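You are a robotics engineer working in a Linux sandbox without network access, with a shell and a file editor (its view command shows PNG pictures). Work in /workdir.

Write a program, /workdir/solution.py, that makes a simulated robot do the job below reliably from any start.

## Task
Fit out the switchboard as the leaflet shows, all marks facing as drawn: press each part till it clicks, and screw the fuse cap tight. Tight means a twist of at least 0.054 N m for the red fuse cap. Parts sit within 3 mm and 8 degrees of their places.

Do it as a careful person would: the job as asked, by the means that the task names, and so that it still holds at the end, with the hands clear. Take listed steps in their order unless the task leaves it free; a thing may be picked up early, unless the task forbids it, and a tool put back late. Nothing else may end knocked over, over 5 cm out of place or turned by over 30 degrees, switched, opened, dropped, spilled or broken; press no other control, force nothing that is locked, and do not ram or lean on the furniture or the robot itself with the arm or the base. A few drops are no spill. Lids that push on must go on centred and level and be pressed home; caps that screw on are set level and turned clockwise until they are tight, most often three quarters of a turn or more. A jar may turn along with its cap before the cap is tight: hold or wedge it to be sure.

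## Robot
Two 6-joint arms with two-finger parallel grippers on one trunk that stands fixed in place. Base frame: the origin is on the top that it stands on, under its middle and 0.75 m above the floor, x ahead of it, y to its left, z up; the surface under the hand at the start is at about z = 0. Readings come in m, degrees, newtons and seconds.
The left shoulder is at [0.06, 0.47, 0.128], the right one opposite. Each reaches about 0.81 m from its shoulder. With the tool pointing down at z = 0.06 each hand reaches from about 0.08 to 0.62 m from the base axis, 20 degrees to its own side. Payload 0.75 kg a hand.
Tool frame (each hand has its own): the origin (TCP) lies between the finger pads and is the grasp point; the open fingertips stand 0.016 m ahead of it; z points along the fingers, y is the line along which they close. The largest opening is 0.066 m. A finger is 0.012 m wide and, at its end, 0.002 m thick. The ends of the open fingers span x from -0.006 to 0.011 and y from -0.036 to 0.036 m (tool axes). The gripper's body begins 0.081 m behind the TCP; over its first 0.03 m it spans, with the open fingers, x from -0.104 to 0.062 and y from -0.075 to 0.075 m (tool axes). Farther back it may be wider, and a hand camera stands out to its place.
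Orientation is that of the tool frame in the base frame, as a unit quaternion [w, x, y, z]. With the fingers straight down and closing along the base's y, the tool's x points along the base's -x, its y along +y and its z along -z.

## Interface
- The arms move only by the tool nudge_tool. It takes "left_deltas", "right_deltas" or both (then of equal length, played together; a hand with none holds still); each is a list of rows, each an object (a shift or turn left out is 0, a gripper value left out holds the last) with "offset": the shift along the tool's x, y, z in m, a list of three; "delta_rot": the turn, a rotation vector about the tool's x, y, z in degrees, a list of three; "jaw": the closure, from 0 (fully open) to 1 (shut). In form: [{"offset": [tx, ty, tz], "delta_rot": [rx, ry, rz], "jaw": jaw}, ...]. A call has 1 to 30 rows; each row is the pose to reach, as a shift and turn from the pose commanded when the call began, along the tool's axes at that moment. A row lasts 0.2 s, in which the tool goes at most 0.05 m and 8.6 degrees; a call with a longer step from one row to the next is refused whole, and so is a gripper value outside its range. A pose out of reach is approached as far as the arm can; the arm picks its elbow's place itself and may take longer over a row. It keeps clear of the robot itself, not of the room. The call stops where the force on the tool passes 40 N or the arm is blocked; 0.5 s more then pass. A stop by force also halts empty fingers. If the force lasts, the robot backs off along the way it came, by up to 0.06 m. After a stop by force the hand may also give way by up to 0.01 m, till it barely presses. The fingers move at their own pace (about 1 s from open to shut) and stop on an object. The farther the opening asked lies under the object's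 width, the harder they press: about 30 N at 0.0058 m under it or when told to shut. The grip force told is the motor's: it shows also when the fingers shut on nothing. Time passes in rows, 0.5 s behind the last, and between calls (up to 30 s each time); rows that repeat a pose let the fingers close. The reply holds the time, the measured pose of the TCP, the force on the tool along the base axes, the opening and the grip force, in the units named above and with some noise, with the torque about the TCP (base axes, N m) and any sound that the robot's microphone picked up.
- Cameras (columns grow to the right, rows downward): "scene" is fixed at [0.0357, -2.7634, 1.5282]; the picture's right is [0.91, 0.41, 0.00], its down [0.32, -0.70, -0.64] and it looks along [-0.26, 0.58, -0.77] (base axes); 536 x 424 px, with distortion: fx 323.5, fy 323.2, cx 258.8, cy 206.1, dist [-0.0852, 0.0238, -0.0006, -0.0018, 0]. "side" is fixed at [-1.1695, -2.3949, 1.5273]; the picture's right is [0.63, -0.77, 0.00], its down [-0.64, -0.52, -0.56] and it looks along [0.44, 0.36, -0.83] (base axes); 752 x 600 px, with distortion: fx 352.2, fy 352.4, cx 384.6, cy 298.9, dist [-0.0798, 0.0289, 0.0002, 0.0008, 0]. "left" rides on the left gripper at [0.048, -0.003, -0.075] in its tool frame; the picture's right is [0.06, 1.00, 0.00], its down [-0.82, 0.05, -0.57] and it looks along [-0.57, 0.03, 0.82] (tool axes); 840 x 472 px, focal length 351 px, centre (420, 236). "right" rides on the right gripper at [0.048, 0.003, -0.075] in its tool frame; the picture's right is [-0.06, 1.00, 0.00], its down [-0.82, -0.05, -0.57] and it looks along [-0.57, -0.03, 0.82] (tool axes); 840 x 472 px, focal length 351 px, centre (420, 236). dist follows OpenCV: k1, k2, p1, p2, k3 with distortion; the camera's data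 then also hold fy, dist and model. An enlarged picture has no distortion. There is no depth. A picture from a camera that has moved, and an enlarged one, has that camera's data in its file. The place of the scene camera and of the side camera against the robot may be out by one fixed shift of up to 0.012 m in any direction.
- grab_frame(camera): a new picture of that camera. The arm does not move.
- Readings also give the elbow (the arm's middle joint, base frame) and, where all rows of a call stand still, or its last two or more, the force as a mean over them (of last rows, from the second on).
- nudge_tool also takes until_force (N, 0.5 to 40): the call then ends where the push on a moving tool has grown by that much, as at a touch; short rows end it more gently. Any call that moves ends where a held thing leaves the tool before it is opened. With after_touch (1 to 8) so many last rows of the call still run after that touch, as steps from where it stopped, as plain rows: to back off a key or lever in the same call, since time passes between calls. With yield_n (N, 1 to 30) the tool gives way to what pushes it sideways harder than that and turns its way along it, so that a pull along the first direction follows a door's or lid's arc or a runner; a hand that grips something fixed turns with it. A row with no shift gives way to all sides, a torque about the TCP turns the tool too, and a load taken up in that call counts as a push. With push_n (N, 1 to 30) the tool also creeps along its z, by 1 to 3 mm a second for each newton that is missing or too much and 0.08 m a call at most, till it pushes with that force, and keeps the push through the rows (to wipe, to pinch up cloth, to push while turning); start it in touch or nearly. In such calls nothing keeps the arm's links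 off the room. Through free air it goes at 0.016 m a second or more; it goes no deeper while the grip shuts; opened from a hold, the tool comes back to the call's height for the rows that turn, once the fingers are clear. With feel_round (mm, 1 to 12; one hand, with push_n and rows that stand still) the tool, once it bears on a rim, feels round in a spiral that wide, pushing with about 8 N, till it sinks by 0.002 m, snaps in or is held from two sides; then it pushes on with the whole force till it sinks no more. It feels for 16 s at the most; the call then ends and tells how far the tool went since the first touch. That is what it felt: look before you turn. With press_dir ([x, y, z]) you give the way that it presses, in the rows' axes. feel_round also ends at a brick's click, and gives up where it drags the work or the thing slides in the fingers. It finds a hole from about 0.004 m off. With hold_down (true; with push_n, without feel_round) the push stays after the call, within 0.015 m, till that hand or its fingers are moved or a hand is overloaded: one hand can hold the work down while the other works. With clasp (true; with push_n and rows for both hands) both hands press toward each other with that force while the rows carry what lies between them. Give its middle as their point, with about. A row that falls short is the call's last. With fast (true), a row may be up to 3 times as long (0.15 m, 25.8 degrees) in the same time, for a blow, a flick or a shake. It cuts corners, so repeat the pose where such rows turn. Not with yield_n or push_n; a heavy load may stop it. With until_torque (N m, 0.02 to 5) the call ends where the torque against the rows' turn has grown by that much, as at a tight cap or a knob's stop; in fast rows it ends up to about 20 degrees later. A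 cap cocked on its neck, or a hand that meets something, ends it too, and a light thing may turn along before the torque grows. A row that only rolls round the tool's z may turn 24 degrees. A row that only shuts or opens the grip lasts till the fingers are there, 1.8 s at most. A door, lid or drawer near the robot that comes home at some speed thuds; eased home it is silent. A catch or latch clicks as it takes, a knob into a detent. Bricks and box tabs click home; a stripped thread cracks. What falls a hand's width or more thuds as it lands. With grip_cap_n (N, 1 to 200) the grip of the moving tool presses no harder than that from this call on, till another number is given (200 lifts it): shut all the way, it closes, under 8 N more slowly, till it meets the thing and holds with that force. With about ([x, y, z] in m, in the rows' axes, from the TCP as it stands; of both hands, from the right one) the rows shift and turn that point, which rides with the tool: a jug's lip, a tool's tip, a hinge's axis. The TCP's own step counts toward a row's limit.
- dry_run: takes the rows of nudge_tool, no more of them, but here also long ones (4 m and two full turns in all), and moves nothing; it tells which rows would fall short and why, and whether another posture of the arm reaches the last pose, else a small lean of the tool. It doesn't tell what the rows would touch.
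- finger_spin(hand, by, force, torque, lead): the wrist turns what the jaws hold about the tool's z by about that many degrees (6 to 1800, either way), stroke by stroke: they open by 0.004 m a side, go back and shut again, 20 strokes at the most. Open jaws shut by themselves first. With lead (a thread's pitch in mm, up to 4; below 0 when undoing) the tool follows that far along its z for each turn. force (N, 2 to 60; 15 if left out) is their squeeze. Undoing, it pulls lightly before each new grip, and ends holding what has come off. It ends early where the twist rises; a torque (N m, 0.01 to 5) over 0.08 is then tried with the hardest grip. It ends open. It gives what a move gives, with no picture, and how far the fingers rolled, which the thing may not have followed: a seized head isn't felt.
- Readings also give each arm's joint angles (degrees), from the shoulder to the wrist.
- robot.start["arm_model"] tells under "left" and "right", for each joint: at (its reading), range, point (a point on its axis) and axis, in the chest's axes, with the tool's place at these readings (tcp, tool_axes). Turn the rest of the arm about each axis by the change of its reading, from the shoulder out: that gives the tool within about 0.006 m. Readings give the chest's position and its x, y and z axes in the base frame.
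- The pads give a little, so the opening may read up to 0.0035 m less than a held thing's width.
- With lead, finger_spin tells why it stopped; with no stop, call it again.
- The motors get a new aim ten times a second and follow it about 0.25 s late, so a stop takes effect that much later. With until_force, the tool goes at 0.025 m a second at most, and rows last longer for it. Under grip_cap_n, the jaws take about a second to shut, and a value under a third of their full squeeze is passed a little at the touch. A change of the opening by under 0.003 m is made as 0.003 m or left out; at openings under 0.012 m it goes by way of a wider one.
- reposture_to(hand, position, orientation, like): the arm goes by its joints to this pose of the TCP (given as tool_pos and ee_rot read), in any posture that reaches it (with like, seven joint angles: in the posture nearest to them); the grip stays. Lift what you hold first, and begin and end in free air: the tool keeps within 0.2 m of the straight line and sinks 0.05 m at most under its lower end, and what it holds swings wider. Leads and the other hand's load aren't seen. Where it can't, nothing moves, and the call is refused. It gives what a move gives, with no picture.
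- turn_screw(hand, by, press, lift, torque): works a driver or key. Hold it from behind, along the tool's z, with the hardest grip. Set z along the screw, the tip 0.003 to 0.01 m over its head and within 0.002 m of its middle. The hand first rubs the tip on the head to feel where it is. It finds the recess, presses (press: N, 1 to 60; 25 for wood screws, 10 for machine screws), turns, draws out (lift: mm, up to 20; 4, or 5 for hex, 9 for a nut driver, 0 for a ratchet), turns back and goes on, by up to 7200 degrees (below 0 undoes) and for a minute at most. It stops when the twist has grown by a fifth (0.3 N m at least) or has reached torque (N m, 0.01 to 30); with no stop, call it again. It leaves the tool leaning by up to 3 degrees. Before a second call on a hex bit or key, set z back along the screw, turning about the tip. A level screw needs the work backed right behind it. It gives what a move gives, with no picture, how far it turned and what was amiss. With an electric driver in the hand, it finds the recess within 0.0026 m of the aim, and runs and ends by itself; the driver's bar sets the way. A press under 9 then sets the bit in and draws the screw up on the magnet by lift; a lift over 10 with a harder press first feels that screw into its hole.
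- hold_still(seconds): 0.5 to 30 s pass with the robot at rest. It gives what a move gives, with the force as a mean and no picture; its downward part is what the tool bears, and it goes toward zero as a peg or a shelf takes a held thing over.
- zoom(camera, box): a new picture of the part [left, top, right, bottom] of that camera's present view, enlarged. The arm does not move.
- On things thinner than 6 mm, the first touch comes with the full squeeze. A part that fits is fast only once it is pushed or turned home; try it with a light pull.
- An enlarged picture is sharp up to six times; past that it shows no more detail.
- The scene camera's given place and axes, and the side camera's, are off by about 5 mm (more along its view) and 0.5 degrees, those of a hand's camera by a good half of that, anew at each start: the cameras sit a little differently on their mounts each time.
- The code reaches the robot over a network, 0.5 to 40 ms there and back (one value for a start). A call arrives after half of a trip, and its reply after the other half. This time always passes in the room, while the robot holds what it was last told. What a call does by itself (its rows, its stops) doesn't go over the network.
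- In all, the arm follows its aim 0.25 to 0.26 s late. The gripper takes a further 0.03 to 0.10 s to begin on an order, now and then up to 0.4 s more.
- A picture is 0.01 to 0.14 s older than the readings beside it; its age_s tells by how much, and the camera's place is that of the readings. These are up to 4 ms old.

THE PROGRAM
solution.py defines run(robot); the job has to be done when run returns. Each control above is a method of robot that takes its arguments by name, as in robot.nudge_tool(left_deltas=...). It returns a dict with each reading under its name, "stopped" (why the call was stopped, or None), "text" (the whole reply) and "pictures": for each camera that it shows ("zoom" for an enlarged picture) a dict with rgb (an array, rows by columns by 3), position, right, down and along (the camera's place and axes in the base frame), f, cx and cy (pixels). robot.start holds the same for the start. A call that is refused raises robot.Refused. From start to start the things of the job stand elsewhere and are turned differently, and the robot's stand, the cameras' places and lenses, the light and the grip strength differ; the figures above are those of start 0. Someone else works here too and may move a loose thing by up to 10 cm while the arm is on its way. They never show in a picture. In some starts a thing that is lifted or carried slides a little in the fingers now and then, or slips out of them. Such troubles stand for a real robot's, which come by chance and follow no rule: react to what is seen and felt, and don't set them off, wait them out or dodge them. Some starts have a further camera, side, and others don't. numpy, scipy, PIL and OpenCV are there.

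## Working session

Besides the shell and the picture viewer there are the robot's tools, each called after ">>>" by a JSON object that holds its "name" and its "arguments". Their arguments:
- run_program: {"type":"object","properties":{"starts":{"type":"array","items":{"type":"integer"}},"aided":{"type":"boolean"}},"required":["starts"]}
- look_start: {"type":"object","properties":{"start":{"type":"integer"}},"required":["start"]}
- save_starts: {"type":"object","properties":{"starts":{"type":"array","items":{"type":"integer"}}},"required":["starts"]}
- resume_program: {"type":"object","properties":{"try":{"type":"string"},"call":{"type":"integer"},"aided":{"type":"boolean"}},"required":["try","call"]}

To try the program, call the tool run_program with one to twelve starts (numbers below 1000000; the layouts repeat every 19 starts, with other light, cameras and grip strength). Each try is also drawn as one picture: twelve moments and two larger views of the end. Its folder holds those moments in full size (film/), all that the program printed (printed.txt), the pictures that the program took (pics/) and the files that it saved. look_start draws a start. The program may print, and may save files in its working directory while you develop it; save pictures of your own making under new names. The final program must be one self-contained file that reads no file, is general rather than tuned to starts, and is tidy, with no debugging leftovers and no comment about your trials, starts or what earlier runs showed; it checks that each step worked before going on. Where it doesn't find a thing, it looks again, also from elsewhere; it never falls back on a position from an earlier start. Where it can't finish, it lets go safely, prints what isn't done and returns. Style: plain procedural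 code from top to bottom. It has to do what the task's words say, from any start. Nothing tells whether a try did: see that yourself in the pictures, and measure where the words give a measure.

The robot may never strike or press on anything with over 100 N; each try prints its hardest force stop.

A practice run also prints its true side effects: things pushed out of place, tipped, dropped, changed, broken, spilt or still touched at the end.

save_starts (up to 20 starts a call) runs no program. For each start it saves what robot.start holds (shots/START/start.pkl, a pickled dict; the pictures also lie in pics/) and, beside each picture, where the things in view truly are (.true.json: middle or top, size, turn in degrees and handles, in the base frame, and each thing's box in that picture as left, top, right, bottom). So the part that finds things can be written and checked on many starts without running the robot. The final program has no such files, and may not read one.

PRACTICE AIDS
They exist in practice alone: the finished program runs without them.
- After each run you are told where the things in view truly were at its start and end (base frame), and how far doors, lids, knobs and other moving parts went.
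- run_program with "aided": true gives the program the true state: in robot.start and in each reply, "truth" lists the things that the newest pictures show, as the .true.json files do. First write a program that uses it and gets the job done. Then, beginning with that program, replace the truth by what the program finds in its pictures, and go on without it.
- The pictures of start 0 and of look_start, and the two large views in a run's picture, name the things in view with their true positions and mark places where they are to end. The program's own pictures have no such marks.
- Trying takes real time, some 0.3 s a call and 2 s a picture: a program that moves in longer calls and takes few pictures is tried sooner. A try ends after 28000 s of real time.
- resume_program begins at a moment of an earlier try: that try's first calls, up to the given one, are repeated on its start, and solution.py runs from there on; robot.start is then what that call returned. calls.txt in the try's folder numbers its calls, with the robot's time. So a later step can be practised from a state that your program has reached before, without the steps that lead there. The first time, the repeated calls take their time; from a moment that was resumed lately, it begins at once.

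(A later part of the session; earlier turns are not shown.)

```bash
cd /workdir && cat src/1* src/2* src/4*
```

```text
"""Fits out the switchboard: modules, cover, fuse link, fuse cap and knob.

Lengths are in mm and angles in degrees. Poses are 4 x 4 matrices in the job frame: its origin
is on the table under the middle of the case, x points away from the robot, y to its left, z up.
Each arm is calibrated against the case, and every part is measured in the hand cameras.
"""
from types import SimpleNamespace as Record

import cv2
import numpy as np
from scipy.optimize import least_squares, linear_sum_assignment
from scipy.spatial.transform import Rotation

X, Y, Z = 0, 1, 2
UP = np.array([0.0, 0.0, 1.0])
job = Record()


# ---------------------------------------------------------------- geometry

def rot(axis, angle):
    """Turn about a coordinate axis; angle may be an array."""
    a = np.radians(angle)
    i, j = (axis + 1) % 3, (axis + 2) % 3
    T = np.tile(np.eye(4), np.shape(a) + (1, 1))
    T[..., i, i] = T[..., j, j] = np.cos(a)
    T[..., j, i] = np.sin(a)
    T[..., i, j] = -np.sin(a)
    return T


def shift(x=0.0, y=0.0, z=0.0):
    p = np.stack(np.broadcast_arrays(x, y, z), -1)
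    T = np.tile(np.eye(4), p.shape[:-1] + (1, 1))
    T[..., :3, 3] = p
    return T


def inverse(T):
    return np.linalg.inv(T)


def apply(T, points):
    return points @ np.swapaxes(T[..., :3, :3], -1, -2) + T[..., None, :3, 3]


def unit(v):
    return v / (length(v)[..., None] + 1e-12)


def length(v):
    return np.linalg.norm(v, axis=-1)


def angle_between(a, b):
    return np.degrees(np.arccos(np.clip((unit(a) * unit(b)).sum(-1), -1, 1)))


def moved(T, step):
    """T shifted by step[:3] and turned about its own origin by the rotation vector step[3:]."""
    T = T.copy()
    T[:3, :3] = Rotation.from_rotvec(np.radians(step[3:])).as_matrix() @ T[:3, :3]
    T[:3, 3] += step[:3]
    return T


def difference(A, B):
    """The step that leads from B to A."""
    turn = Rotation.from_matrix(A[..., :3, :3] @ np.swapaxes(B[..., :3, :3], -1, -2))
    return np.concatenate([A[..., :3, 3] - B[..., :3, 3], np.degrees(turn.as_rotvec())], -1)


def grid(*ranges):
    return [g.ravel() for g in np.meshgrid(*ranges, indexing="ij")]


# ---------------------------------------------------------------- shapes of the things

PAINTS = {  # a stretch in (log R/G, log G/B), its width, and the range of brightness
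    "white": ((-0.04, -0.04), (0.1, 0.17), 0.05, 95, 255), "grey": ((-0.04, -0.04), (0.1, 0.17), 0.05, 70, 205),
    "dark": ((-0.03, -0.04), (0.1, 0.18), 0.06, 0, 110), "black": ((-0.03, -0.04), (0.1, 0.2), 0.06, 0, 75),
    "table": ((-0.07, -0.05), (0.04, 0.09), 0.04, 70, 160), "wood": ((0.12, 0.26), (0.23, 0.42), 0.04, 30, 230),
    "brass": ((0.13, 0.55), (0.27, 0.92), 0.08, 0, 255), "gold": ((0.0, 0.06), (0.1, 0.4), 0.04, 100, 255),
    "orange": ((0.48, 0.33), (0.86, 1.3), 0.11, 0, 255), "red": ((0.45, 0.02), (1.15, 0.32), 0.14, 0, 255),
    "metal": ((-0.04, -0.04), (0.2, 0.35), 0.06, 40, 255), "bore": ((0.0, 0.0), (0.35, 0.9), 0.12, 0, 110),
    "slot": ((0.1, 0.05), (0.5, 0.5), 0.07, 0, 125),
    "green": ((-0.25, 0.25), (-0.7, 0.45), 0.1, 0, 255), "blue": ((-0.06, -0.25), (-0.5, -0.6), 0.08, 0, 255)}
GLOSSY = ("orange", "red", "green", "blue")


def prism(outline, z0, z1, paint, pose=np.eye(4), fillet=0.0, smooth=False):
    return Record(outline=np.array(outline, float), z0=z0, z1=z1, paint=paint, pose=pose,
                  fillet=fillet, smooth=smooth)


def block(sx, sy, z0, z1, paint, at=(0, 0), **options):
    corners = np.array([[-1, -1], [1, -1], [1, 1], [-1, 1]])
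    return prism(corners * [sx / 2, sy / 2] + at, z0, z1, paint, **options)


def disc(diameter, z0, z1, paint, at=(0, 0), **options):
    a = np.arange(20) * np.pi / 10
    return prism(np.c_[np.cos(a), np.sin(a)] * diameter / 2 + at, z0, z1, paint, smooth=True, **options)


def make_shape(solids, spacing=1.5):
    """Bounding planes of convex solids, and points along their edges with the normals on both sides."""
    rows = []
    for s in solids:
        V = np.c_[s.outline, np.zeros(len(s.outline))]
        N = unit(np.cross(np.roll(V, -1, 0) - V, UP))
        R, low, high = s.pose[:3, :3], s.z0 * UP, s.z1 * UP
        normals = np.vstack([N, UP, -UP]) @ R.T
        s.hull = np.c_[normals, np.r_[(N * V).sum(1), s.z1, -s.z0] + normals @ s.pose[:3, 3]]
        s.corners = apply(s.pose, np.vstack([V + low, V + high]))
        s.level = s.corners[:, 2].max()
        for i, (a, b) in enumerate(zip(V, np.roll(V, -1, 0))):
            edges = [(a + high, b + high, N[i], UP, False)]
            if s.z1 - s.z0 > 0.6:
                edges += [(a + low, b + low, N[i], -UP, False), (a + low, a + high, N[i - 1], N[i], s.smooth)]
            for p, q, n1, n2, smooth in edges:
                count = max(1, round(length(q - p) / spacing))
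                for point in apply(s.pose, p + np.outer(np.arange(count) + 0.5, q - p) / count):
                    rows.append(np.r_[point, R @ unit(q - p), R @ n1, R @ n2, smooth, 0 if smooth else s.fillet])
    rows, corners = np.array(rows), np.vstack([s.corners for s in solids])
    return Record(points=rows[:, :3], along=rows[:, 3:6], normal1=rows[:, 6:9], normal2=rows[:, 9:12],
                  smooth=rows[:, 12] > 0, fillet=rows[:, 13], solids=solids, corners=corners,
                  middle=(corners.min(0) + corners.max(0)) / 2)


CASE_TOP, BOARD_TOP = 56.0, 12.0
CASE = shift(z=CASE_TOP)
SLOT_Y = [79.1 - 22.6 * i for i in range(6)] + [-67.8]
ROW_X = 39.0
CASE_SHAPE = make_shape(
    [block(160, 236, -0.5, 0, "grey")]
    + [block(36.6, 19.6 if y > -60 else 42.2, 0, 0.1, "slot", (x, y)) for x in (-ROW_X, ROW_X) for y in SLOT_Y]
    + [disc(8, 0, 0.3, "white", (0, y)) for y in (-106, 106)], spacing=5)


def housing(width, paint):
    """A module: face slab above z = 0, body and foot below; its mark is toward +x."""
    return [block(45, width, 0, 12, paint, fillet=0.5), block(36, width - 2.6, -16, 0, "dark", fillet=0.4),
            block(33, width - 5.6, -18, -16, "dark", fillet=0.3)]


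def rocker(paint, mark):
    tilt = shift(z=14.2) @ rot(Y, -4)
    return [block(35, 17, -3.5, 0, paint, pose=tilt, fillet=0.9), block(4, 11, 0, 0.2, mark, (12, 0), pose=tilt)]


def make_kind(family, solids, marked=True):
    """A part that is not marked may sit any way round that its outline allows."""
    return Record(family=family, shape=make_shape(solids, 6 if family == "cover" else 1.5), marked=marked)


NARROW, WIDE = 21.6, 44.2
KINDS = {
    "white switch": make_kind("narrow", housing(NARROW, "white") + rocker("white", "red")),
    "red switch": make_kind("narrow", housing(NARROW, "white") + rocker("red", "white")),
    "lamp": make_kind("narrow", housing(NARROW, "white") + [block(26, 13, 12, 13.5, "orange", fillet=0.7)], False),
    "bell push": make_kind("narrow", housing(NARROW, "white") + [block(35, 17, 12, 14, "green", fillet=0.9)], False),
    "blank": make_kind("narrow", housing(NARROW, "grey"), False),
    "charging port": make_kind("narrow", housing(NARROW, "blue")
                               + [block(5, 13, 12, 12.2, "dark", (x, 0)) for x in (-9, 9)], False),
    "fuse holder": make_kind("narrow", housing(NARROW, "black")
                             + [disc(12.4, 12, 19, "brass"), disc(8, 19, 19.1, "bore")], False),
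    "outlet": make_kind("wide", housing(WIDE, "white") + [
        disc(d, 12, 12.2, "dark", at) for d, at in ((8.4, (11.4, 0)), (6, (-9.7, 9.5)), (6, (-9.7, -9.5)))]),
    "regulator": make_kind("wide", housing(WIDE, "white") + [disc(6, 12, 21, "grey", fillet=1)] + [
        disc(2.2 + 0.6 * i, 12, 12.2, "blue", 18.5 * rot(Z, 120 - 60 * i)[:2, 0]) for i in range(5)]),
    "knob": make_kind("knob", [disc(28, 0, 16, "blue", fillet=0.8), block(11, 3.2, 16, 16.2, "white", (7, 0)),
                               disc(6.5, -0.1, 0, "black")]),
    "fuse cap": make_kind("cap", [disc(19.5, 0, 24, "red", fillet=0.6)], False),
    "fuse link": make_kind("link", [disc(6, -16, -10, "metal", fillet=0.2), disc(5.8, -10, 10, "white"),
                                    disc(6, 10, 16, "metal", fillet=0.2)], False),
    "link in its stand": make_kind("stand", [disc(17, -16, -4, "wood", fillet=0.4), disc(7.6, -4, -3.9, "black"),
                                             disc(5.8, -4, 10, "white"), disc(6, 10, 16, "metal", fillet=0.2)], False),
    "cover": make_kind("cover", [block(x, y, 0, 8, "gold", at, fillet=0.4) for x, y, at in (
        (32, 182, (0, 0)), (18, 182, (71, 0)), (18, 182, (-71, 0)),
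        (160, 27, (0, 104.5)), (160, 27, (0, -104.5)))], False),
}


# ---------------------------------------------------------------- pictures

FINGER = np.array([  # height along the tool, span in x, inner and outer face
    [16.5, -2, 8.3, 0, 1.5], [0, -10, 11.5, 1.5, 8], [-16, -17, 14.5, 2.7, 17], [-34, -24.5, 18, 4, 25.5],
    [-47, -33, 27, 4.5, 29], [-58, -33, 27, 4.5, 30]])


def project(view, points):
    """Pixels of points given in the camera's frame."""
    return points[..., :2] / np.maximum(points[..., 2:], 1.0) * view.focal + view.centre


def pixels_of(view, points):
    return project(view, apply(inverse(view.pose), points))


def point_at(view, uv, z):
    """Where the line of sight of a pixel meets the height z."""
    ray = view.pose[:3, :3] @ np.r_[(uv - view.centre) / view.focal, 1]
    return view.pose[:3, 3] + ray * (z - view.pose[2, 3]) / ray[2]


def sample(image, uv):
    flat = uv.astype(np.float32).reshape(len(uv), -1, 2)
    values = cv2.remap(image, flat, None, cv2.INTER_LINEAR, borderMode=cv2.BORDER_REPLICATE)
    return values.reshape(uv.shape[:-1] + image.shape[2:])


def is_free(view, uv):
    """Which pixels lie in the picture and are not covered by a finger."""
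    inside = ((uv > 3) & (uv < np.array(view.free.shape[::-1]) - 4)).all(-1)
    u, v = np.moveaxis(np.where(inside[..., None], uv, 0).astype(int), -1, 0)
    return inside & (view.free[v, u] > 0)


def make_view(arm, picture):
    image = np.float32(np.minimum(picture["rgb"] * arm.balance, 255 * arm.balance.min()))
    view = Record(image=cv2.GaussianBlur(image, (0, 0), 0.7), free=np.ones(image.shape[:2], np.uint8),
                  focal=picture["f"], centre=np.array([picture["cx"], picture["cy"]]) - 0.5,
                  pose=tool_pose(arm) @ arm.mount)
    for side in (-1, 1):
        corners = [[x, side * (arm.width / 2 + y), z + 1] for z, x0, x1, y0, y1 in FINGER
                   for x in (x0 - 1, x1 + 1) for y in (y0 - 1.5, y1 + 2.5)]
        outline = project(view, apply(inverse(arm.mount), np.array(corners)))
        cv2.fillConvexPoly(view.free, cv2.convexHull(outline.astype(np.int32)), 0)
    return view


def photograph(arm, point=None, span=None):
    """A picture of the hand camera: all of it, or an enlargement that spans so many mm round a point.

    The wrist may have crept since the last readings; the camera's axes tell how far."""
    if span:
        seen = apply(inverse(tool_pose(arm) @ arm.mount), point[None])[0]
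        half = arm.size / 2 * np.clip(span * arm.focal / seen[2] / arm.size[1], 1 / 6, 0.95)
        middle = np.clip(project(arm, seen), half, arm.size - half)
        frame = np.r_[middle - half, middle + half].astype(int).tolist()
        picture = job.robot.zoom(camera=arm.name, box=frame)["pictures"]["zoom"]
    else:
        picture = job.robot.grab_frame(camera=arm.name)["pictures"][arm.name]
    arm.creeps.append(difference(inverse(arm.reading) @ camera_pose(picture), arm.nominal_mount)[3:])
    creep = np.r_[0, 0, 0, arm.creeps[-1] - np.median(arm.creeps, 0)]
    arm.q = solve_links(arm, arm.reading @ moved(shift(z=-HAND), creep) @ shift(z=HAND), FULL_REACH)
    return make_view(arm, picture)


# ---------------------------------------------------------------- fitting shapes to edges

def ray_spans(hull, start, ray, shrink=0.0):
    """Where rays enter and leave a convex solid, in ray lengths."""
    height = start @ hull[:, :3].T - hull[:, 3] + shrink
    rate = ray @ hull[:, :3].T + 1e-12
    t = -height / rate
    return np.where(rate < 0, t, -1e9).max(-1), np.where(rate > 0, t, 1e9).min(-1)


def visible_edges(shape, eye):
    """Edge points of a shape that an eye in the shape's frame sees, and their directions."""
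    sight = unit(eye - shape.points)
    a, b = (sight * shape.normal1).sum(1), (sight * shape.normal2).sum(1)
    i = np.flatnonzero(np.where(shape.smooth, a * b < 0, np.maximum(a, b) > 0.02))
    for solid in shape.solids:
        enter, leave = ray_spans(solid.hull, shape.points[i], eye - shape.points[i], 0.2)
        i = i[np.maximum(enter, 0) >= np.minimum(leave, 1)]
    corner = shape.normal1[i] + shape.normal2[i]
    outward = unit(np.cross(shape.along[i], sight[i]))
    outward *= np.sign((outward * corner).sum(1))[:, None]
    rounded = np.where((a * b < 0)[i, None], outward, unit(corner)) - corner
    return shape.points[i] + shape.fillet[i, None] * rounded, shape.along[i]


def edge_pixels(view, shape, T):
    """Visible edge points with their pixels and the unit normals of the edges in the picture."""
    C = inverse(view.pose) @ T
    points, along = visible_edges(shape, inverse(C)[:3, 3])
    uv = project(view, apply(C, points))
    tangent = unit(project(view, apply(C, points + 0.1 * along)) - uv)
    return points, uv, tangent[:, ::-1] * [-1, 1]


def find_edges(view, shape, T, reach):
    """The four strongest steps in the picture across each expected edge point."""
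    points, uv, normal = edge_pixels(view, shape, T)
    keep = is_free(view, uv)
    if keep.sum() < 12:
        return None
    points, uv, normal = points[keep], uv[keep], normal[keep]
    across = np.arange(-int(reach) - 2, int(reach) + 3)
    line = uv[:, None] + across[:, None] * normal[:, None]
    profile = sum(sample(view.image, line + k * normal[:, None, ::-1] * [1, -1]) for k in (-1.5, 0, 1.5)) / 3
    slope = np.sqrt(((profile[:, 2:] - profile[:, :-2]) ** 2).mean(2))
    left, middle, right = slope[:, :-2], slope[:, 1:-1], slope[:, 2:]
    peak = np.where((middle >= left) & (middle > right), middle, 0)
    best = np.argsort(-peak, 1)[:, :4]
    place = across[2:-2] + 0.5 * (left - right) / np.minimum(left - 2 * middle + right, -1e-6)
    contrast = np.take_along_axis(peak / (profile[:, 2:-2].mean(2) + 25), best, 1)
    return Record(points=points, uv=uv, normal=normal, place=np.take_along_axis(place, best, 1),
                  weight=contrast ** 2 / (contrast ** 2 + 0.06 ** 2))


def match_edges(view, edges, T, spread):
    """Distance of each edge point to its best step, its weight, and how it changes with the pose."""
    world = apply(T, edges.points)
    seen = apply(inverse(view.pose), world)
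    miss = edges.place - ((project(view, seen) - edges.uv) * edges.normal).sum(1)[:, None]
    weight = edges.weight / (1 + (miss / spread) ** 2) ** 2
    best = np.arange(len(miss)), weight.argmax(1)
    slope = np.c_[edges.normal, -(edges.normal * seen[:, :2]).sum(1) / seen[:, 2]]
    slope = slope * view.focal / seen[:, 2:] @ view.pose[:3, :3].T
    return miss[best], weight[best], np.c_[slope, np.radians(np.cross(world - T[:3, 3], slope))]


def fit(views, shape, T, reaches=(8, 4, 2.5), doubt=(20,) * 6):
    """Pulls a pose onto the edges of the pictures. Gives the pose, the share of edges found, and its certainty."""
    guess, prior = T, np.diag(1 / np.square(doubt))
    for reach in reaches:
        found = [(view, find_edges(view, shape, T, 1.5 * reach)) for view in views]
        found = [(view, edges) for view, edges in found if edges]
        if not found:
            return guess, 0.0, prior
        for spread in reach * np.array([1, 0.7, 0.5, 0.5]):
            miss, weight, slope = map(np.concatenate, zip(*[match_edges(v, e, T, spread) for v, e in found]))
            weighted = slope.T * weight / spread ** 2
            certainty = weighted @ slope + prior
            T = moved(T, np.linalg.solve(certainty, weighted @ miss - prior @ difference(T, guess)))
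    return T, weight.mean(), certainty


def reduced(view, scale, middle, half):
    """A smaller copy of the part of a picture round a pixel, with its edge strength in twelve directions."""
    size = (2 * np.multiply(half, scale)).astype(int).tolist()
    warp = np.c_[np.eye(2) * scale, (half - middle) * scale]
    image = cv2.warpAffine(cv2.GaussianBlur(view.image, (0, 0), 0.45 / scale), warp, size,
                           borderMode=cv2.BORDER_REPLICATE)
    free = cv2.warpAffine(view.free, warp, size, flags=cv2.INTER_NEAREST)
    level = np.log(image + 25)
    gx, gy = cv2.Sobel(level, cv2.CV_32F, 1, 0) / 4, cv2.Sobel(level, cv2.CV_32F, 0, 1) / 4
    xx, xy, yy = (gx * gx).mean(2), (gx * gy).mean(2), (gy * gy).mean(2)
    strength, twice = (xx + yy) / (xx + yy + 0.06 ** 2) * free, np.arctan2(2 * xy, xx - yy)
    maps = np.array([cv2.GaussianBlur(strength * np.maximum(np.cos(twice - k * np.pi / 6), 0) ** 3, (0, 0), 0.8)
                     for k in range(12)])
    return Record(image=image, free=free, pose=view.pose, focal=view.focal * scale, centre=warp @ np.r_[view.centre, 1],
                  strength=strength, edges=(maps - maps.mean(0)) * free, gains=None)


def render(view, shape, T):
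    """Rows, columns and paints of the pixels that a shape covers; its solids are stacked along z."""
    C = inverse(view.pose) @ T
    eye_height = inverse(C)[2, 3]
    canvas = np.zeros(view.free.shape, np.uint8)
    for solid in sorted(shape.solids, key=lambda s: -abs(s.level - eye_height)):
        outline = np.clip(16 * project(view, apply(C, solid.corners)), -1e5, 1e5).astype(np.int32)
        cv2.fillConvexPoly(canvas, cv2.convexHull(outline), 1 + list(PAINTS).index(solid.paint), shift=4)
    v, u = np.nonzero(canvas)
    return v, u, canvas[v, u] - 1


def slide(view, shape, poses, reach):
    """Slides each pose over a reduced picture. Gives the poses at their best places, best first."""
    r = int(reach)
    maps = view.edges if view.gains is None else np.concatenate([view.edges, view.gains * 6])
    windows = np.lib.stride_tricks.sliding_window_view(np.pad(maps, ((0, 0), (2 * r, 2 * r), (2 * r, 2 * r))),
                                                       (2 * r + 1, 2 * r + 1), (1, 2))
    results = []
    for T in poses:
        _, uv, normal = edge_pixels(view, shape, T)
        direction = np.round(np.arctan2(normal[:, 1], normal[:, 0]) * 12 / np.pi).astype(int) % 12
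        at = np.round(uv).astype(int) + r
        ok = ((at >= 0) & (at < windows.shape[2:0:-1])).all(1)
        total = windows[direction[ok], at[ok, 1], at[ok, 0]].sum(0)
        if view.gains is not None:
            v, u, paint = render(view, shape, T)
            some = (v % 4 == 0) & (u % 4 == 0)
            total += windows[12 + paint[some], v[some] + r, u[some] + r].sum(0)
        step = np.array(np.unravel_index(total.argmax(), total.shape))[::-1] - r
        middle = apply(T, shape.middle[None])[0]
        target = point_at(view, pixels_of(view, middle[None])[0] + step, middle[2])
        results.append((total.max(), shift(*target - middle) @ T))
    return [T for _, T in sorted(results, key=lambda result: -result[0])]
```

```bash
cd /workdir && cat src/3* src/5*
```

```text
# ---------------------------------------------------------------- arms

UPPER_ARM, FOREARM, HAND, ELBOW_BEND = 305.94, 300.0, 199.6, 11.31
FULL_REACH = UPPER_ARM + FOREARM - 0.01
JOINT_LOW = np.array([-150, -80, 25, -160, 14, -168])
JOINT_HIGH = np.array([150, 66, 165, 160, 116, 168])
FRICTION = np.array([0.2, 0.55, 0.45, 0.1, 0.15, 0.2])
GIVE = np.array([1.33, 0.22, 0.25, 5.5, 1.55, 5.5])  # degrees per N m
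OPEN = 66.0
GRIP_POINT = shift(3, 0, 12)
DOWN = rot(Y, 180)


def camera_pose(picture):
    camera = np.eye(4)
    camera[:3] = np.c_[picture["right"], picture["down"], picture["along"], np.multiply(picture["position"], 1000)]
    return camera


def make_arm(name, side):
    picture = job.robot.start["pictures"][name]
    arm = Record(name=name, side=side, shoulder=np.array([60, 470 * side, 128.0]), sights=[], creeps=[], held=None,
                 focal=picture["f"], centre=np.array([picture["cx"], picture["cy"]]) - 0.5,
                 size=np.array(picture["rgb"].shape[1::-1]), balance=np.ones(3), command=None)
    read_arm(arm, job.robot.start)
    arm.nominal_mount = inverse(arm.reading) @ camera_pose(picture)
    set_calibration(arm, np.zeros(17))
    return arm


def set_calibration(arm, p):
    """Joint offsets, the place of the robot's base in the job frame, and the camera's seat."""
    arm.calibration, arm.offset = p, p[:6]
    arm.base = moved(shift(-334, -35), np.r_[p[6:11], 0])
    arm.mount = moved(arm.nominal_mount, p[11:])


def links(arm, q):
    """Frames of upper arm, forearm, wrist and tool in the robot's base frame."""
    q = np.moveaxis(q, -1, 0)
    upper = shift(*arm.shoulder) @ rot(Z, q[0]) @ rot(Y, q[1] + ELBOW_BEND)
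    fore = upper @ shift(z=UPPER_ARM) @ rot(Y, q[2] - ELBOW_BEND)
    wrist = fore @ shift(z=FOREARM) @ rot(Z, q[3]) @ rot(Y, q[4])
    return upper, fore, wrist, wrist @ rot(Z, q[5]) @ shift(z=HAND)


def solve_links(arm, T, reach=np.inf):
    """Joint angles, elbow up, for a tool pose in the robot's base frame; NaN where out of reach."""
    w = T[..., :3, 3] - HAND * T[..., :3, 2] - arm.shoulder
    d = np.minimum(length(w), reach)
    slope = np.degrees(np.arctan2(length(w[..., :2]), w[..., 2]))
    with np.errstate(invalid="ignore"):
        upper = slope - np.degrees(np.arccos((UPPER_ARM ** 2 + d * d - FOREARM ** 2) / (2 * UPPER_ARM * d)))
        fore = slope + np.degrees(np.arccos((FOREARM ** 2 + d * d - UPPER_ARM ** 2) / (2 * FOREARM * d)))
    heading = np.degrees(np.arctan2(w[..., 1], w[..., 0]))
    M = rot(Y, -fore) @ rot(Z, -heading) @ T
    wrist = np.degrees([np.arctan2(M[..., 1, 2], M[..., 0, 2]), np.arccos(np.clip(M[..., 2, 2], -1, 1)),
                        np.arctan2(M[..., 2, 1], -M[..., 2, 0])])
    return np.stack([heading, upper - ELBOW_BEND, fore - upper + ELBOW_BEND, *wrist], -1)


def tool_pose(arm, q=None):
    return arm.base @ links(arm, (arm.q if q is None else q) + arm.offset)[3]


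def joints_for(arm, T):
    return solve_links(arm, inverse(arm.base) @ T) - arm.offset


def in_range(q):
    return ((q > JOINT_LOW) & (q < JOINT_HIGH)).all(-1)


def sag(arm, q):
    """How far the soft joints give way under the arm's own weight."""
    upper, fore, wrist, tool = links(arm, q + arm.offset)
    hand = apply(tool, np.array([[-10.0, 0, -125]]))[..., 0, :]

    def lever(frame, axis, point):
        return (np.cross(point - frame[..., :3, 3], -UP * 0.00981 * 0.75) * axis).sum(-1)

    elbow, centre = fore[..., :3, 3], wrist[..., :3, 3]
    across = upper[..., :3, 1]
    torque = [0 * q[..., 0],
              lever(upper, across, hand) + lever(upper, across, 0.4 * elbow + 0.6 * centre)
              + 0.7 * lever(upper, across, elbow),
              lever(fore, across, hand) + 0.6 * lever(fore, across, centre),
              lever(wrist, fore[..., :3, 2], hand), lever(wrist, wrist[..., :3, 1], hand), 0 * q[..., 0]]
    return np.stack(torque, -1) * [0, 0.15, 0.15, 0.8, 0.45, 0]


def read_arm(arm, reply):
    w, x, y, z = reply[arm.name + "_ee_rot"]
    arm.reading = shift(*np.multiply(reply[arm.name + "_tool_pos"], 1000))
    arm.reading[:3, :3] = Rotation.from_quat([x, y, z, w]).as_matrix()
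    arm.q = solve_links(arm, arm.reading, FULL_REACH)
    arm.width = reply[arm.name + "_gripper_width"] * 1000
    arm.force, arm.moment = np.array(reply[arm.name + "_ft_force"]), np.array(reply[arm.name + "_moment"])
    arm.joints = list(reply[arm.name + "_joint angles"])


def act(control, **arguments):
    """Runs a control and takes in what it reports. Tells whether it ran to its end."""
    try:
        reply = getattr(job.robot, control)(**arguments)
    except job.robot.Refused as refusal:
        job.stop = str(refusal)
        note("   !! refused", job.stop)
        return False
    log_reply(control, arguments, reply)
    for arm in job.arms:
        read_arm(arm, reply)
    heard = str(reply.get("heard"))
    job.clicks += heard.count("snap") + heard.count("click") - heard.count("pop")
    job.stop = reply["stopped"] or ""
    return not job.stop


def anchor(arm):
    """Commands the present pose absolutely, which ends any push and gives the relative rows a known start."""
    command = links(arm, arm.q - sag(arm, arm.q))[3]
    x, y, z, w = Rotation.from_matrix(command[:3, :3]).as_quat().tolist()
    done = act("reposture_to", hand=arm.name, position=(command[:3, 3] / 1000).tolist(), orientation=[w, x, y, z],
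               like=arm.joints)
    arm.command = command if done else arm.reading


def nudge(arm, commands, width=None, **options):
    """Plays poses in the robot's base frame as rows. After a stop or a push, the pose commanded is unknown."""
    jaw = {} if width is None else {"jaw": float(np.clip(1 - width / OPEN, 0, 1))}
    rows = [{"offset": (d[:3] / 1000).tolist(), "delta_rot": d[3:].tolist(), **jaw}
            for d in difference(inverse(arm.command) @ np.array(commands), np.eye(4))]
    ran = act("nudge_tool", **{arm.name + "_deltas": rows}, **options)
    arm.command = commands[-1] if ran and "push_n" not in options else None
    return ran


def stay(arm, rows, width=None, **options):
    if arm.command is None:
        anchor(arm)
    nudge(arm, [arm.command] * rows, width, **options)


def set_jaws(arm, width):
    stay(arm, 1, width)


def send(arm, aims, width=None, **options):
    """Plays joint aims as rows. Tells whether all of them ran."""
    if arm.command is None:
        anchor(arm)
    commands = [arm.command]
    for T in links(arm, aims)[3]:
        step = difference(T, commands[-1])
        count = int(max(length(step[:3]) / 49, length(step[3:]) / 8.4)) + 1
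        commands += [moved(commands[-1], step * (k + 1) / count) for k in range(count)]
    return all(nudge(arm, commands[i:i + 30], width, **options) for i in range(1, len(commands), 30))


def follow(arm, path, speed=200.0, width=None, **options):
    """Runs along a dense path of joint angles, easing in and out, against sag and friction."""
    tools = links(arm, path)[3]
    steps = difference(tools[1:], tools[:-1])
    cost = np.maximum(length(steps[:, :3]) / (0.2 * speed), length(steps[:, 3:]) / 7.2)
    clock = np.r_[0, np.cumsum(np.maximum(cost, abs(np.diff(path, axis=0)).max(1) / 10) + 1e-9)]
    count = int(clock[-1]) + 3
    pace = np.minimum(1, np.minimum(np.arange(count) + 1, np.arange(count, 0, -1) - 0.4) / 2)
    ticks = np.r_[0, np.cumsum(pace)] / pace.sum() * clock[-1]
    q = np.column_stack([np.interp(ticks, clock, joint) for joint in path.T])
    drag = FRICTION * np.tanh(np.diff(q, axis=0) / 0.03)
    aims = q[1:] - sag(arm, q[1:])
    return send(arm, np.vstack([aims + drag, aims[-1] + drag[-1], aims[-1]]), width, **options)


# ---------------------------------------------------------------- keeping clear

def box(x, y, z, pose=np.eye(4)):
    """An obstacle from its spans along the axes of a pose."""
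    low, high = np.array([x, y, z], float).T
    T, half = pose @ shift(*(low + high) / 2), (high - low) / 2
    return Record(to_box=inverse(T), half=half, middle=T[:3, 3], extent=abs(T[:3, :3]) @ half)


TABLE = box((-900, 900), (-900, 900), (-100, 0))
BOARD = box((-130, 180), (-440, 440), (-20, BOARD_TOP))
BOARD_FACE = box((-126, 176), (-436, 436), (BOARD_TOP - 0.1, BOARD_TOP))
CASE_BOX = box((-80, 80), (-118, 118), (0, CASE_TOP))
CLEATS = [box((-30, 30), (-133, 133), (0, 28)), box((-94, 94), (45, 95), (0, 28)), box((-94, 94), (-95, -45), (0, 28))]
LEAFLET = box((0, 200), (-250, 245), (-5, 305), shift(x=188) @ rot(Y, 26))
FIXTURES = [TABLE, BOARD, CASE_BOX, LEAFLET] + CLEATS


def hand_points(width):
    """Points on the hand in the tool's frame, each with the room it wants beyond itself."""
    points = []
    for z in (16.5, 12, 7, 1, -6, -14, -24, -35, -47, -60, -72):
        x0, x1, y0, y1 = (np.interp(-z, -FINGER[:, 0], column) for column in FINGER[:, 1:].T)
        points += [[x, side * (width / 2 + y), z, max(0, (7 - z) * 0.07)]
                   for x in (x0, (x0 + x1) / 2, x1) for y in (y0, y1) for side in (-1, 1)]
    points += [[x, y, z, 8] for x in (-25, 18) for y in range(-75, 76, 15) for z in (-77, -98)]
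    points += [[x, y, z, 9] for x, z in ((-38, -88), (44, -75), (59, -80), (-116, -120), (-106, -98), (-94, -96),
                                         (-75, -106), (-78, -138)) for y in (-18, 0, 18)]
    points += [[0, 0, z, 52] for z in (-140, -170, -200)]
    return np.array(points, float)


def distance_to(obstacles, points, room=0.0, far=40.0):
    """Least signed distance of each set of points to the obstacles, up to far."""
    flat = points.reshape(-1, 3)
    room = np.broadcast_to(room, points.shape[:-1]).ravel()
    least = np.full(len(flat), far)
    for b in obstacles:
        near = np.flatnonzero(flat[:, 2] - room < b.middle[2] + b.extent[2] + far)
        near = near[(abs(flat[near, :2] - b.middle[:2]) < b.extent[:2] + far + room[near, None]).all(1)]
        out = abs(apply(b.to_box, flat[near])) - b.half
        gap = length(np.maximum(out, 0)) + np.minimum(out.max(1), 0) - room[near]
        least[near] = np.minimum(least[near], gap)
    return least.reshape(points.shape[:-1]).min(-1)


def boxes_of(part):
    """The larger solids of a part as obstacles."""
    return [box(*np.c_[s.corners.min(0), s.corners.max(0)], part.pose)
            for s in KINDS[part.name].shape.solids if s.z1 - s.z0 > 1]


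def obstacles(but=None):
    """Fixtures, the robot's own mast and stands, and all parts that are not in a hand."""
    base = job.arms[0].base
    stands = [box((-55, 55), (-55, 55), (-10, 120), base),
              box((-22, 22), (-22, 22), (0, 700), base @ shift(z=90) @ rot(Y, -14))]
    for arm in job.arms:
        for turn in (0, 45):
            foot = arm.base @ shift(*arm.shoulder[:2]) @ rot(Z, turn)
            stands += [box((-104, 104), (-44, 44), (-10, 22), foot), box((-44, 44), (-104, 104), (-10, 22), foot),
                       box((-58, 58), (-58, 58), (-10, 150), foot)]
    lying = [part for part in job.parts if all(part is not arm.held for arm in job.arms)]
    supports = job.supports + [b for part in lying for b in support_of(part)]
    return FIXTURES + stands + supports + [b for part in lying if part is not but for b in boxes_of(part)]


def clearance(arm, q, width, things, far=40.0):
    """Room round hand and forearm at each of the joint angles."""
    upper, fore, _, tool = links(arm, q + arm.offset)
    hand = hand_points(width)
    forearm = apply(arm.base @ fore, np.outer([100, 150, 200, 250, 300], UP))
    upper_arm = box((-45, 45), (-45, 45), (0, UPPER_ARM))
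    return np.min([distance_to(things, apply(arm.base @ tool, hand[:, :3]), hand[:, 3], far),
                   distance_to([upper_arm], apply(inverse(upper) @ tool, hand[:, :3]), hand[:, 3], far),
                   distance_to(things, forearm, 45, far)], 0)


# ---------------------------------------------------------------- moving

HOME = np.array([0, -25, 95, 0, 95, 0.0])


def is_home(arm):
    return abs(arm.q - HOME).max() < 10


def holds(arm):
    return arm.held is not None and arm.width > arm.grip / 2


def arch(arm, q, width):
    """A path by the joints that rises high enough over everything."""
    things, s = obstacles(), np.linspace(0, 1, 31)[:, None]
    straight = arm.q + (q - arm.q) * s
    best = None
    for lift, fold in ((0, 0), (6, 0), (12, 6), (20, 5), (20, 20), (32, 15), (32, 35), (45, 45)):
        path = straight + np.sin(np.pi * s) ** 0.7 * [0, -lift, fold, 0, 0, 0] if lift else straight
        room = clearance(arm, path, width, things)
        if arm.held:
            load = apply(tool_pose(arm, path) @ arm.in_hand, KINDS[arm.held.name].shape.corners)
            room = np.minimum(room, distance_to(things, load))
        wanted = np.minimum(25, np.minimum(room[0] + 60 * s[:, 0], room[-1] + 60 * s[::-1, 0]) - 3)
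        lack = (wanted - room).max() + 100 * (not in_range(path[1:-1]).all() and lift > 0)
        if best is None or lack < best[0]:
            best = lack, path
        if lack <= 0:
            break
    return best[1]


def travel(arm, q, width=None):
    """Goes to joint angles, after parking the other arm if it may be in the way. Tells whether it got there."""
    if np.isnan(q).any():
        return False
    for other in job.arms:
        if other is not arm and arm.side * q[0] < -1 and not is_home(other):
            travel(other, HOME)
    for attempt in range(3):
        ran = follow(arm, arch(arm, q, max(arm.width, width or 0)), width=width)
        if arm.held and not holds(arm):
            return False
        if ran and abs(arm.q - q).max() < 4:
            return True
        note("   !! travel fell short", arm.q - q)
        arm.command = None
        move_straight(arm, shift(z=30) @ tool_pose(arm))
    return False


def move_straight(arm, T, speed=80.0, width=None):
    start = tool_pose(arm)
    path = joints_for(arm, np.array([moved(start, difference(T, start) * s) for s in np.linspace(0, 1, 12)]))
    if np.isnan(path).any() or abs(np.diff(path, axis=0)).max() > 40:
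        return False
    return follow(arm, path, speed, width)


def settle(arm, T, tolerance=0.7):
    """Nudges the joints over their friction until the tool stands at a pose."""
    goal = joints_for(arm, T)
    if np.isnan(goal).any() or arm.command is None or length(difference(T, tool_pose(arm))) > 10:
        return
    aim = goal - sag(arm, goal)
    for attempt in range(7):
        miss = difference(T @ GRIP_POINT, tool_pose(arm) @ GRIP_POINT)
        if length(miss[:3] * [1, 1, 0.5]) < tolerance and length(miss[3:]) < 1.5 or arm.force[2] > 7:
            break
        lack = goal - arm.q
        aim = aim + 0.3 * lack
        push = aim + FRICTION * np.tanh(lack / 0.12)
        if not send(arm, np.array([push, push, aim])):
            break


def view_joints(arm, point, distance, tilts=(0, 15, 30), room=20):
    """Postures from which the camera sees a point between the fingers, and their lines of sight."""
    heading, tilt, spin = grid(np.arange(0, 360, 45), tilts, np.arange(0, 360, 30))
    line = rot(Y, -20)[:3, 2]
    T = shift(*point) @ rot(Z, heading) @ rot(Y, tilt) @ rot(Z, spin - heading) @ DOWN
    T = T @ shift(*-(arm.mount[:3, 3] + distance * line))
    q = joints_for(arm, T)
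    ok = in_range(q) & (abs(q[:, 3]) < 100)
    ok[ok] = clearance(arm, q[ok], OPEN, obstacles()) > room
    return q[ok], T[ok, :3, :3] @ line


def effort(arm, q):
    """Roughly the seconds it takes to get to the joint angles."""
    turn = abs(q - arm.q)
    other = any(o is not arm and not is_home(o) for o in job.arms)
    return np.maximum(turn.max(-1), turn[..., 3:].sum(-1) * 0.7) / 36 + 3 * other


# ---------------------------------------------------------------- calibration

CALIBRATION_DOUBT = np.array([4, 3, 3, 4, 4, 4, 40, 80, 8, 0.5, 0.5, 3, 3, 3, 0.3, 0.3, 0.3])
CASE_GREY = np.array([146, 150, 154])
CASE_STRIP = np.transpose(grid(np.arange(-14.0, 15, 4), np.arange(-95.0, 96, 5), [0]))


def solve_calibration(arm):
    """Fits the arm's errors to its sights of the case. Drops the oldest or worst while they contradict each other."""
    while arm.sights:
        q, seen, weights = map(np.array, zip(*arm.sights))

        def misfit(p):
            set_calibration(arm, p)
            miss = difference(tool_pose(arm, q) @ arm.mount @ seen, CASE)
            return np.r_[(weights @ miss[..., None]).ravel(), p / CALIBRATION_DOUBT]

        p = least_squares(misfit, np.zeros(17), x_scale=CALIBRATION_DOUBT).x
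        worst = abs(misfit(p)[:-17]).reshape(-1, 6).max(1)
        if worst.max() < 8 and abs(p / CALIBRATION_DOUBT).max() < 4:
            return
        note("   !! sight dropped", worst, p)
        del arm.sights[worst.argmax() if len(worst) > 3 else 0]
    set_calibration(arm, np.zeros(17))


def find_case(view, reach):
    """The case within about reach mm of where it should be. Its slots look alike, so each is tried for each."""
    turn, rise, y = grid([-12, -6, 0, 6, 12], [-20, 0, 20], np.linspace(-reach, reach, 3))
    half = np.array(view.free.shape[::-1]) / 2
    guesses = slide(reduced(view, 0.25, half, half), CASE_SHAPE, CASE @ shift(y=y, z=rise) @ rot(Z, turn), 20)[:3]
    for count in (4, 1, 0):
        best = max((fit([view], CASE_SHAPE, T, (12, 8, 4, 2.5)) for T in guesses), key=lambda f: f[1])
        guesses = best[0] @ shift(y=22.6 * np.arange(-count, count + 1))
    return best


def calibrate(arm):
    """Pictures of the case from well spread postures give the arm's errors, its place and its camera's colour cast."""
    visited, greys = [], []
    for attempt in range(24):
        known = len(arm.sights)
        if known >= 9:
            gains = CASE_GREY / np.median(greys, 0)
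            arm.balance = gains / gains.mean()
            return True
        point = CASE[:3, 3] + [0, 30 * arm.side + (not known) * 50 * (0, 1, -1)[attempt % 3], 0]
        q, line = view_joints(arm, point, 270 if known < 2 else 210, (0, 20, 40), 38 if known < 3 else 25)
        slant = angle_between(line, -UP)
        if known:
            novelty = np.min([length((q - v) * [2, 2, 2, 1.5, 1.5, 0.6]) for v in visited], 0)
            cost = 12 * effort(arm, q) - np.minimum(novelty, 25 + 25 * known) + 1000 * (slant > 40)
        else:
            cost = slant + 0.2 * abs(q[:, 5]) + 0.2 * abs(q[:, 3])
        visited.append(q[cost.argmin()])
        travel(arm, visited[-1], OPEN)
        view = photograph(arm)
        T, share, certainty = find_case(view, 70 if known < 3 else 20)
        note("sight", difference(T, CASE), share, view=view, shape=CASE_SHAPE, T=T)
        if share > 0.6:
            spread = 4 * np.linalg.inv(certainty) + np.diag([0.2, 0.2, 0.2, 0.08, 0.08, 0.08]) ** 2
            arm.sights.append((arm.q, inverse(view.pose) @ T, np.linalg.cholesky(np.linalg.inv(spread)).T))
            solve_calibration(arm)
            uv = pixels_of(view, apply(T, CASE_STRIP))
            greys += list(sample(view.image, uv)[is_free(view, uv)])
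    return False
```

```bash
cd /workdir && wc -l runs/027_start120/notes.txt && grep -n "INJECT\|====\|GAVE\|on case\|searching\|search near\|grasp failed\|dropped" runs/027_start120/notes.txt | cut -c1-150 | awk 'NR<=130' ; ls runs/027_start120/ | tr '\n' ' '; cat dev/show.py; cat dev/d1.py
```

```text
819 runs/027_start120/notes.txt
1:702 1371 checkpoint ==== cover rss 101
12:724 1408 checkpoint ==== fuse link rss 164
18:732 1423    !! INJECT drop fuse link [-38.7  56.8 110.3]
20:733 1424    !! dropped fuse link [-37.4  54.6 131.6]
21:734 1426 search near [-38.6  56.7 110.5]
23:744 1443 on case fuse link [-40.8  55.8  78.7] t7 d13.6 0.52 e21 [] #46
24:746 1445 on case fuse link [-36.6  57.7  74. ] t14 d24.2 0.57 e40 [] #49
36:763 1476    !! INJECT drop fuse link [-55.  100.4 122.6]
38:764 1477    !! dropped fuse link [-50.6  95.9 143. ]
39:765 1479 search near [-54.6  99.9 122.5]
41:775 1497 on case nothing [-60.  96.  72.] #84
42:777 1499 on case fuse link [-34.9  98.5  72. ] t90 d5.5 0.50 e26 [] #87
43:779 1501 on case fuse link [-37.8  55.5  70.5] t5 d23.8 0.60 e22 [] #90
44:781 1503 on case fuse link [-37.3  55.1  87.3] t2 d11.5 0.79 e43 [] #93
53:792 1522    !! grasp failed
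54:794 1525 search near [-39.8  58.1  90.6]
56:804 1542 on case nothing [-30.  64.  72.] #121
57:806 1544 on case nothing [-60.  64.  72.] #124
58:808 1546 on case fuse link [-40.   53.4  87.8] t5 d23.6 0.81 e40 [] #127
65:817 1563    !! grasp failed
66:819 1566 search near [-38.9  48.9  80.9]
68:829 1585 on case nothing [-30.  64.  72.] #152
69:831 1587 on case fuse link [-38.3  53.6  86.2] t13 d23.1 0.94 e54 [] #155
73:835 1596 search near [-38.3  53.6  86.2]
74:843 1609 on case fuse link [-39.8  57.1  86.9] t2 d12.0 0.95 e51 [] #170
81:851 1622    !! grasp failed
82:853 1625 search near [-41.   56.4  90.6]
84:863 1642 on case fuse link [-37.2  55.4  86.5] t2 d11.2 0.75 e36 [] #194
88:867 1651 search near [-37.2  55.4  86.5]
89:875 1664 on case nothing [-30.  64.  72.] #209
90:877 1666 on case fuse link [-40.4  57.2  88.8] t2 d20.7 0.93 e52 [] #212
96:883 1677 search near [-41.1  50.1  76.4]
97:891 1690 on case fuse link [-39.8  57.1  86.5] t1 d12.0 0.93 e51 [] #230
104:901 1710    !! grasp failed
105:903 1713 search near [-39.4  58.1  91.6]
108:915 1733 on case nothing [-30.  64.  72.] #259
109:917 1735 on case fuse link [-36.1  55.2  60.6] t6 d25.4 0.60 e21 [] #262
110:919 1737 on case fuse link [-38.1  53.   90.9] t15 d22.5 0.87 e42 [] #265
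114:923 1746 search near [-38.1  53.   90.9]
115:931 1760 on case fuse link [-39.4  57.   87.1] t2 d11.7 0.93 e48 [] #280
121:937 1772 search near [-41.   51.8  82.4]
123:947 1790 on case nothing [-30.  64.  72.] #301
124:949 1792 on case fuse link [-42.4  58.5  90.5] t14 d18.4 0.70 e18 [] #304
125:951 1794 on case fuse link [-39.7  53.3  87. ] t5 d23.4 0.81 e36 [] #307
129:955 1802 search near [-39.7  53.3  87. ]
131:965 1821 on case fuse link [-38.3  55.4  86.2] t2 d12.0 0.75 e41 [] #325
138:975 1840    !! grasp failed
139:977 1843 search near [-39.8  58.2  92.4]
140:985 1855 on case nothing [-30.  64.  72.] #348
141:987 1857 on case fuse link [-40.7  57.   88.1] t2 d20.6 0.92 e48 [] #351
148:996 1874    !! grasp failed
149:998 1877 search near [-40.9  56.4  69.9]
153:1012 1902 on case nothing [-30.  64.  72.] #382
154:1014 1904 on case nothing [-60.  64.  72.] #385
155:1016 1906 on case nothing [-30.  32.  72.] #388
156:1018 1908 on case fuse link [-39.7  60.9  65.6] t16 d35.3 0.63 e25 [] #391
157:1020 1910 on case fuse link [-35.   99.9  59.1] t90 d6.4 0.47 e25 [] #394
158:1022 1912 on case nothing [ 0. 64. 72.] #397
159:1024 1914 on case nothing [-60.  96.  72.] #400
160:1026 1916 on case nothing [ 0. 32. 72.] #403
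161:1028 1918 on case nothing [ 0. 96. 72.] #406
162:1030 1921 on case nothing [-30.   0.  72.] #409
163:1032 1923 on case fuse link [-41.   54.9  82.9] t11 d58.1 0.57 e15 [] #412
164:1034 1925 on case nothing [ 0.  0. 72.] #415
165:1036 1927 on case nothing [30. 64. 72.] #418
166:1038 1929 on case nothing [30. 32. 72.] #421
167:1040 1931 on case nothing [30. 96. 72.] #424
168:1042 1934 on case nothing [-30. -32.  72.] #427
169:1044 1936 on case nothing [-60. -32.  72.] #430
170:1046 1938 on case nothing [30.  0. 72.] #433
171:1048 1940 on case nothing [  0. -32.  72.] #436
172:1050 1942 on case nothing [60. 64. 72.] #439
173:1052 1944 on case nothing [60. 32. 72.] #442
174:1054 1946 on case nothing [60. 96. 72.] #445
175:1056 1949 on case nothing [ 30. -32.  72.] #448
176:1058 1951 on case nothing [60.  0. 72.] #451
177:1060 1953 on case nothing [-30. -64.  72.] #454
178:1062 1955 on case nothing [-60. -64.  72.] #457
179:1064 1957 on case nothing [  0. -64.  72.] #460
180:1066 1959 on case nothing [ 60. -32.  72.] #463
181:1068 1961 on case nothing [ 30. -64.  72.] #466
182:1070 1964 on case nothing [-30. -96.  72.] #469
183:1072 1965 on case nothing [-60. -96.  72.] #472
184:1074 1968 on case nothing [ 60. -64.  72.] #475
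185:1076 1970 on case nothing [  0. -96.  72.] #478
186:1078 1972 on case nothing [ 30. -96.  72.] #481
187:1080 1974 on case nothing [ 60. -96.  72.] #484
188:1080 1974    !! searching bench for fuse link
190:1118 2046 on case nothing [-30.  64.  72.] #524
191:1120 2048 on case fuse link [-39.3  55.   73.4] t5 d22.6 0.61 e22 [] #527
192:1122 2050 on case nothing [-30.  32.  72.] #530
193:1124 2052 on case fuse link [-39.5  60.3  66.6] t15 d35.0 0.59 e17 [] #533
194:1126 2054 on case nothing [ 0. 64. 72.] #536
195:1128 2056 on case fuse link [-34.8  99.9  59.1] t90 d6.2 0.46 e23 [] #539
196:1130 2058 on case nothing [ 0. 32. 72.] #542
197:1132 2061 on case fuse link [-39.4  54.1  78.2] t10 d46.7 0.60 e16 [] #545
198:1134 2063 on case fuse link [-37.3  63.5  78.8] t27 d63.9 0.41 e15 [] #548
199:1136 2065 on case nothing [ 0. 96. 72.] #551
200:1138 2068 on case nothing [-60.   0.  72.] #554
201:1140 2070 on case nothing [ 0.  0. 72.] #557
202:1142 2072 on case nothing [30. 64. 72.] #560
203:1144 2074 on case nothing [30. 32. 72.] #563
204:1146 2076 on case nothing [30. 96. 72.] #566
205:1148 2079 on case nothing [-30. -32.  72.] #569
206:1150 2081 on case nothing [30.  0. 72.] #572
207:1152 2083 on case nothing [-60. -32.  72.] #575
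208:1154 2085 on case nothing [  0. -32.  72.] #578
209:1156 2088 on case nothing [60. 64. 72.] #581
210:1158 2090 on case nothing [60. 32. 72.] #584
211:1160 2092 on case nothing [60. 96. 72.] #587
212:1162 2094 on case nothing [ 30. -32.  72.] #590
213:1164 2096 on case nothing [60.  0. 72.] #593
214:1166 2098 on case nothing [-30. -64.  72.] #596
215:1168 2100 on case nothing [-60. -64.  72.] #599
216:1170 2102 on case nothing [  0. -64.  72.] #602
217:1172 2104 on case nothing [ 60. -32.  72.] #605
218:1174 2106 on case nothing [ 30. -64.  72.] #608
219:1176 2108 on case nothing [-30. -96.  72.] #611
220:1178 2110 on case nothing [-60. -96.  72.] #614
221:1180 2113 on case nothing [ 60. -64.  72.] #617
222:1182 2115 on case nothing [  0. -96.  72.] #620
223:1184 2117 on case nothing [ 30. -96.  72.] #623
224:1186 2119 on case nothing [ 60. -96.  72.] #626
225:1186 2119    !! searching bench for fuse link
231:1232 2210 on case fuse link [-39.7  57.1  86.8] t2 d11.9 0.94 e49 [] #678
238:1241 2226    !! grasp failed
239:1243 2228 search near [-39.7  58.1  93.9]
242:1255 2250 on case fuse link [-40.   55.2  71.9] t3 d13.3 0.73 e34 [] #706
243:1257 2252 on case nothing [-60.  64.  72.] #709
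244:1259 2254 on case fuse link [-37.9  53.3  86.8] t13 d22.7 0.93 e51 [] #712
calls.txt film film.png log.pkl notes.txt pics printed.txt solution.py state_1434.pkl state_1491.pkl state_1538.pkl state_1806.pkl state_2134.pkl state_2155.pkl state_2175.pkl state_2485.pkl state_702.pkl state_724.pkl state_732.pkl state_763.pkl # usage: show.py run index... | show.py run pattern  -> v/a.jpg
import sys, pickle, glob, re, cv2, numpy as np
L = pickle.load(open(glob.glob(f'/workdir/runs/{sys.argv[1]}*/log.pkl')[0], 'rb'))
args = sys.argv[2:]; full = 'full' in args; args = [a for a in args if a != 'full']; raw = 'raw' in args; args = [a for a in args if a != 'raw']
D = {e[1]: e for e in L if e[0] == 'drawn'}
idx = [int(a) for a in args] if args[0].isdigit() else [i for i, e in D.items() if re.search(args[0], e[2])][int(args[1]) if len(args) > 1 else 0:][:int(args[2]) if len(args) > 2 else 24]
ims = []
for i in idx:
    im = cv2.imdecode(L[i][2]['rgb'], 1); e = D.get(i)
    if e and not raw:
        for x, y in e[3]:
            if abs(x) < 5000 and abs(y) < 5000: cv2.circle(im, (int(x * 16), int(y * 16)), 16, (0, 255, 0), -1, cv2.LINE_AA, 4)
    h, w = im.shape[:2]
    if not full:
        c = int(np.clip(e[4][0] if e and e[4] is not None else w / 2, h / 2, w - h / 2)); im = im[:, c - h // 2:c - h // 2 + h]; s = 260 if len(idx) > 8 else 380; im = cv2.resize(im, (s, s), interpolation=cv2.INTER_AREA)
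    else: im = cv2.resize(im, (630, 354) if len(idx) < 5 else (480, 270), interpolation=cv2.INTER_AREA)
    im = np.ascontiguousarray(im[::-1, ::-1])
    for col, t in (((0, 0, 0), 3), ((0, 255, 255), 1)): cv2.putText(im, f'{i} ' + (e[2][:34] if e else ''), (3, 13), 0, 0.42, col, t)
    ims.append(im)
cols = min(len(ims), (2 if len(idx) < 5 else 3) if full else (6 if len(idx) > 8 else 4))
while len(ims) % cols: ims.append(ims[0] * 0)
cv2.imwrite('/workdir/v/a.jpg', np.vstack([np.hstack(ims[i:i + cols]) for i in range(0, len(ims), cols)]), [1, 88])
exec(open('/workdir/dev/lab.py').read())
from multiprocessing import Pool
def one(s):
    run=f'023_start{s}'; L=load(run); D={e[1]:e for e in L if e[0]=='drawn'}
    lines=open(f'/workdir/runs/{run}/notes.txt').read().split('\n'); ims=[]; n=99; out=[]
    for l in lines:
        if 'INJECT drop' in l:
            name=' '.join(l.split('[')[0].split()[6:]); n=0; drop=np.array([float(x) for x in l.split('[')[1].split(']')[0].split()])
        if 'on case' in l and '#' in l and n<N:
            i=int(l.split('#')[1]); state_at(run,i,L); v=view_of(L,i)
            pts=np.transpose(grid(np.arange(-64.0, 65, 32), np.arange(-96.0, 97, 32), [CASE_TOP + 16]))
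            pt=pts[length(pixels_of(v,pts)-np.array([420,236])).argmin()]; n+=1
            known=Record(name=name,pose=shift(*drop[:2],58),flat=False,rivals=[],doubts={n:100*(n!=name) for n in KINDS})
            t=time.time(); p=recognise(v,pt,18,known)
            txt=f'{s} {i} {name}\n'+(f'{p.name} z{p.pose[2,3]:.0f} t{angle_between(p.pose[:3,2],UP):.0f}\ns{p.share:.2f} e{p.evidence:.0f}' if p else 'None')+f' {time.time()-t:.0f}s'
            ims.append(label(crop(v,draw(v,KINDS[p.name].shape,p.pose,r=20) if p else bgr(v),pt,105,190),txt))
    return ims
N=int(sys.argv[1])
with Pool(2) as P: mosaic(sum(P.map(one,range(113,120)),[]),8)
```

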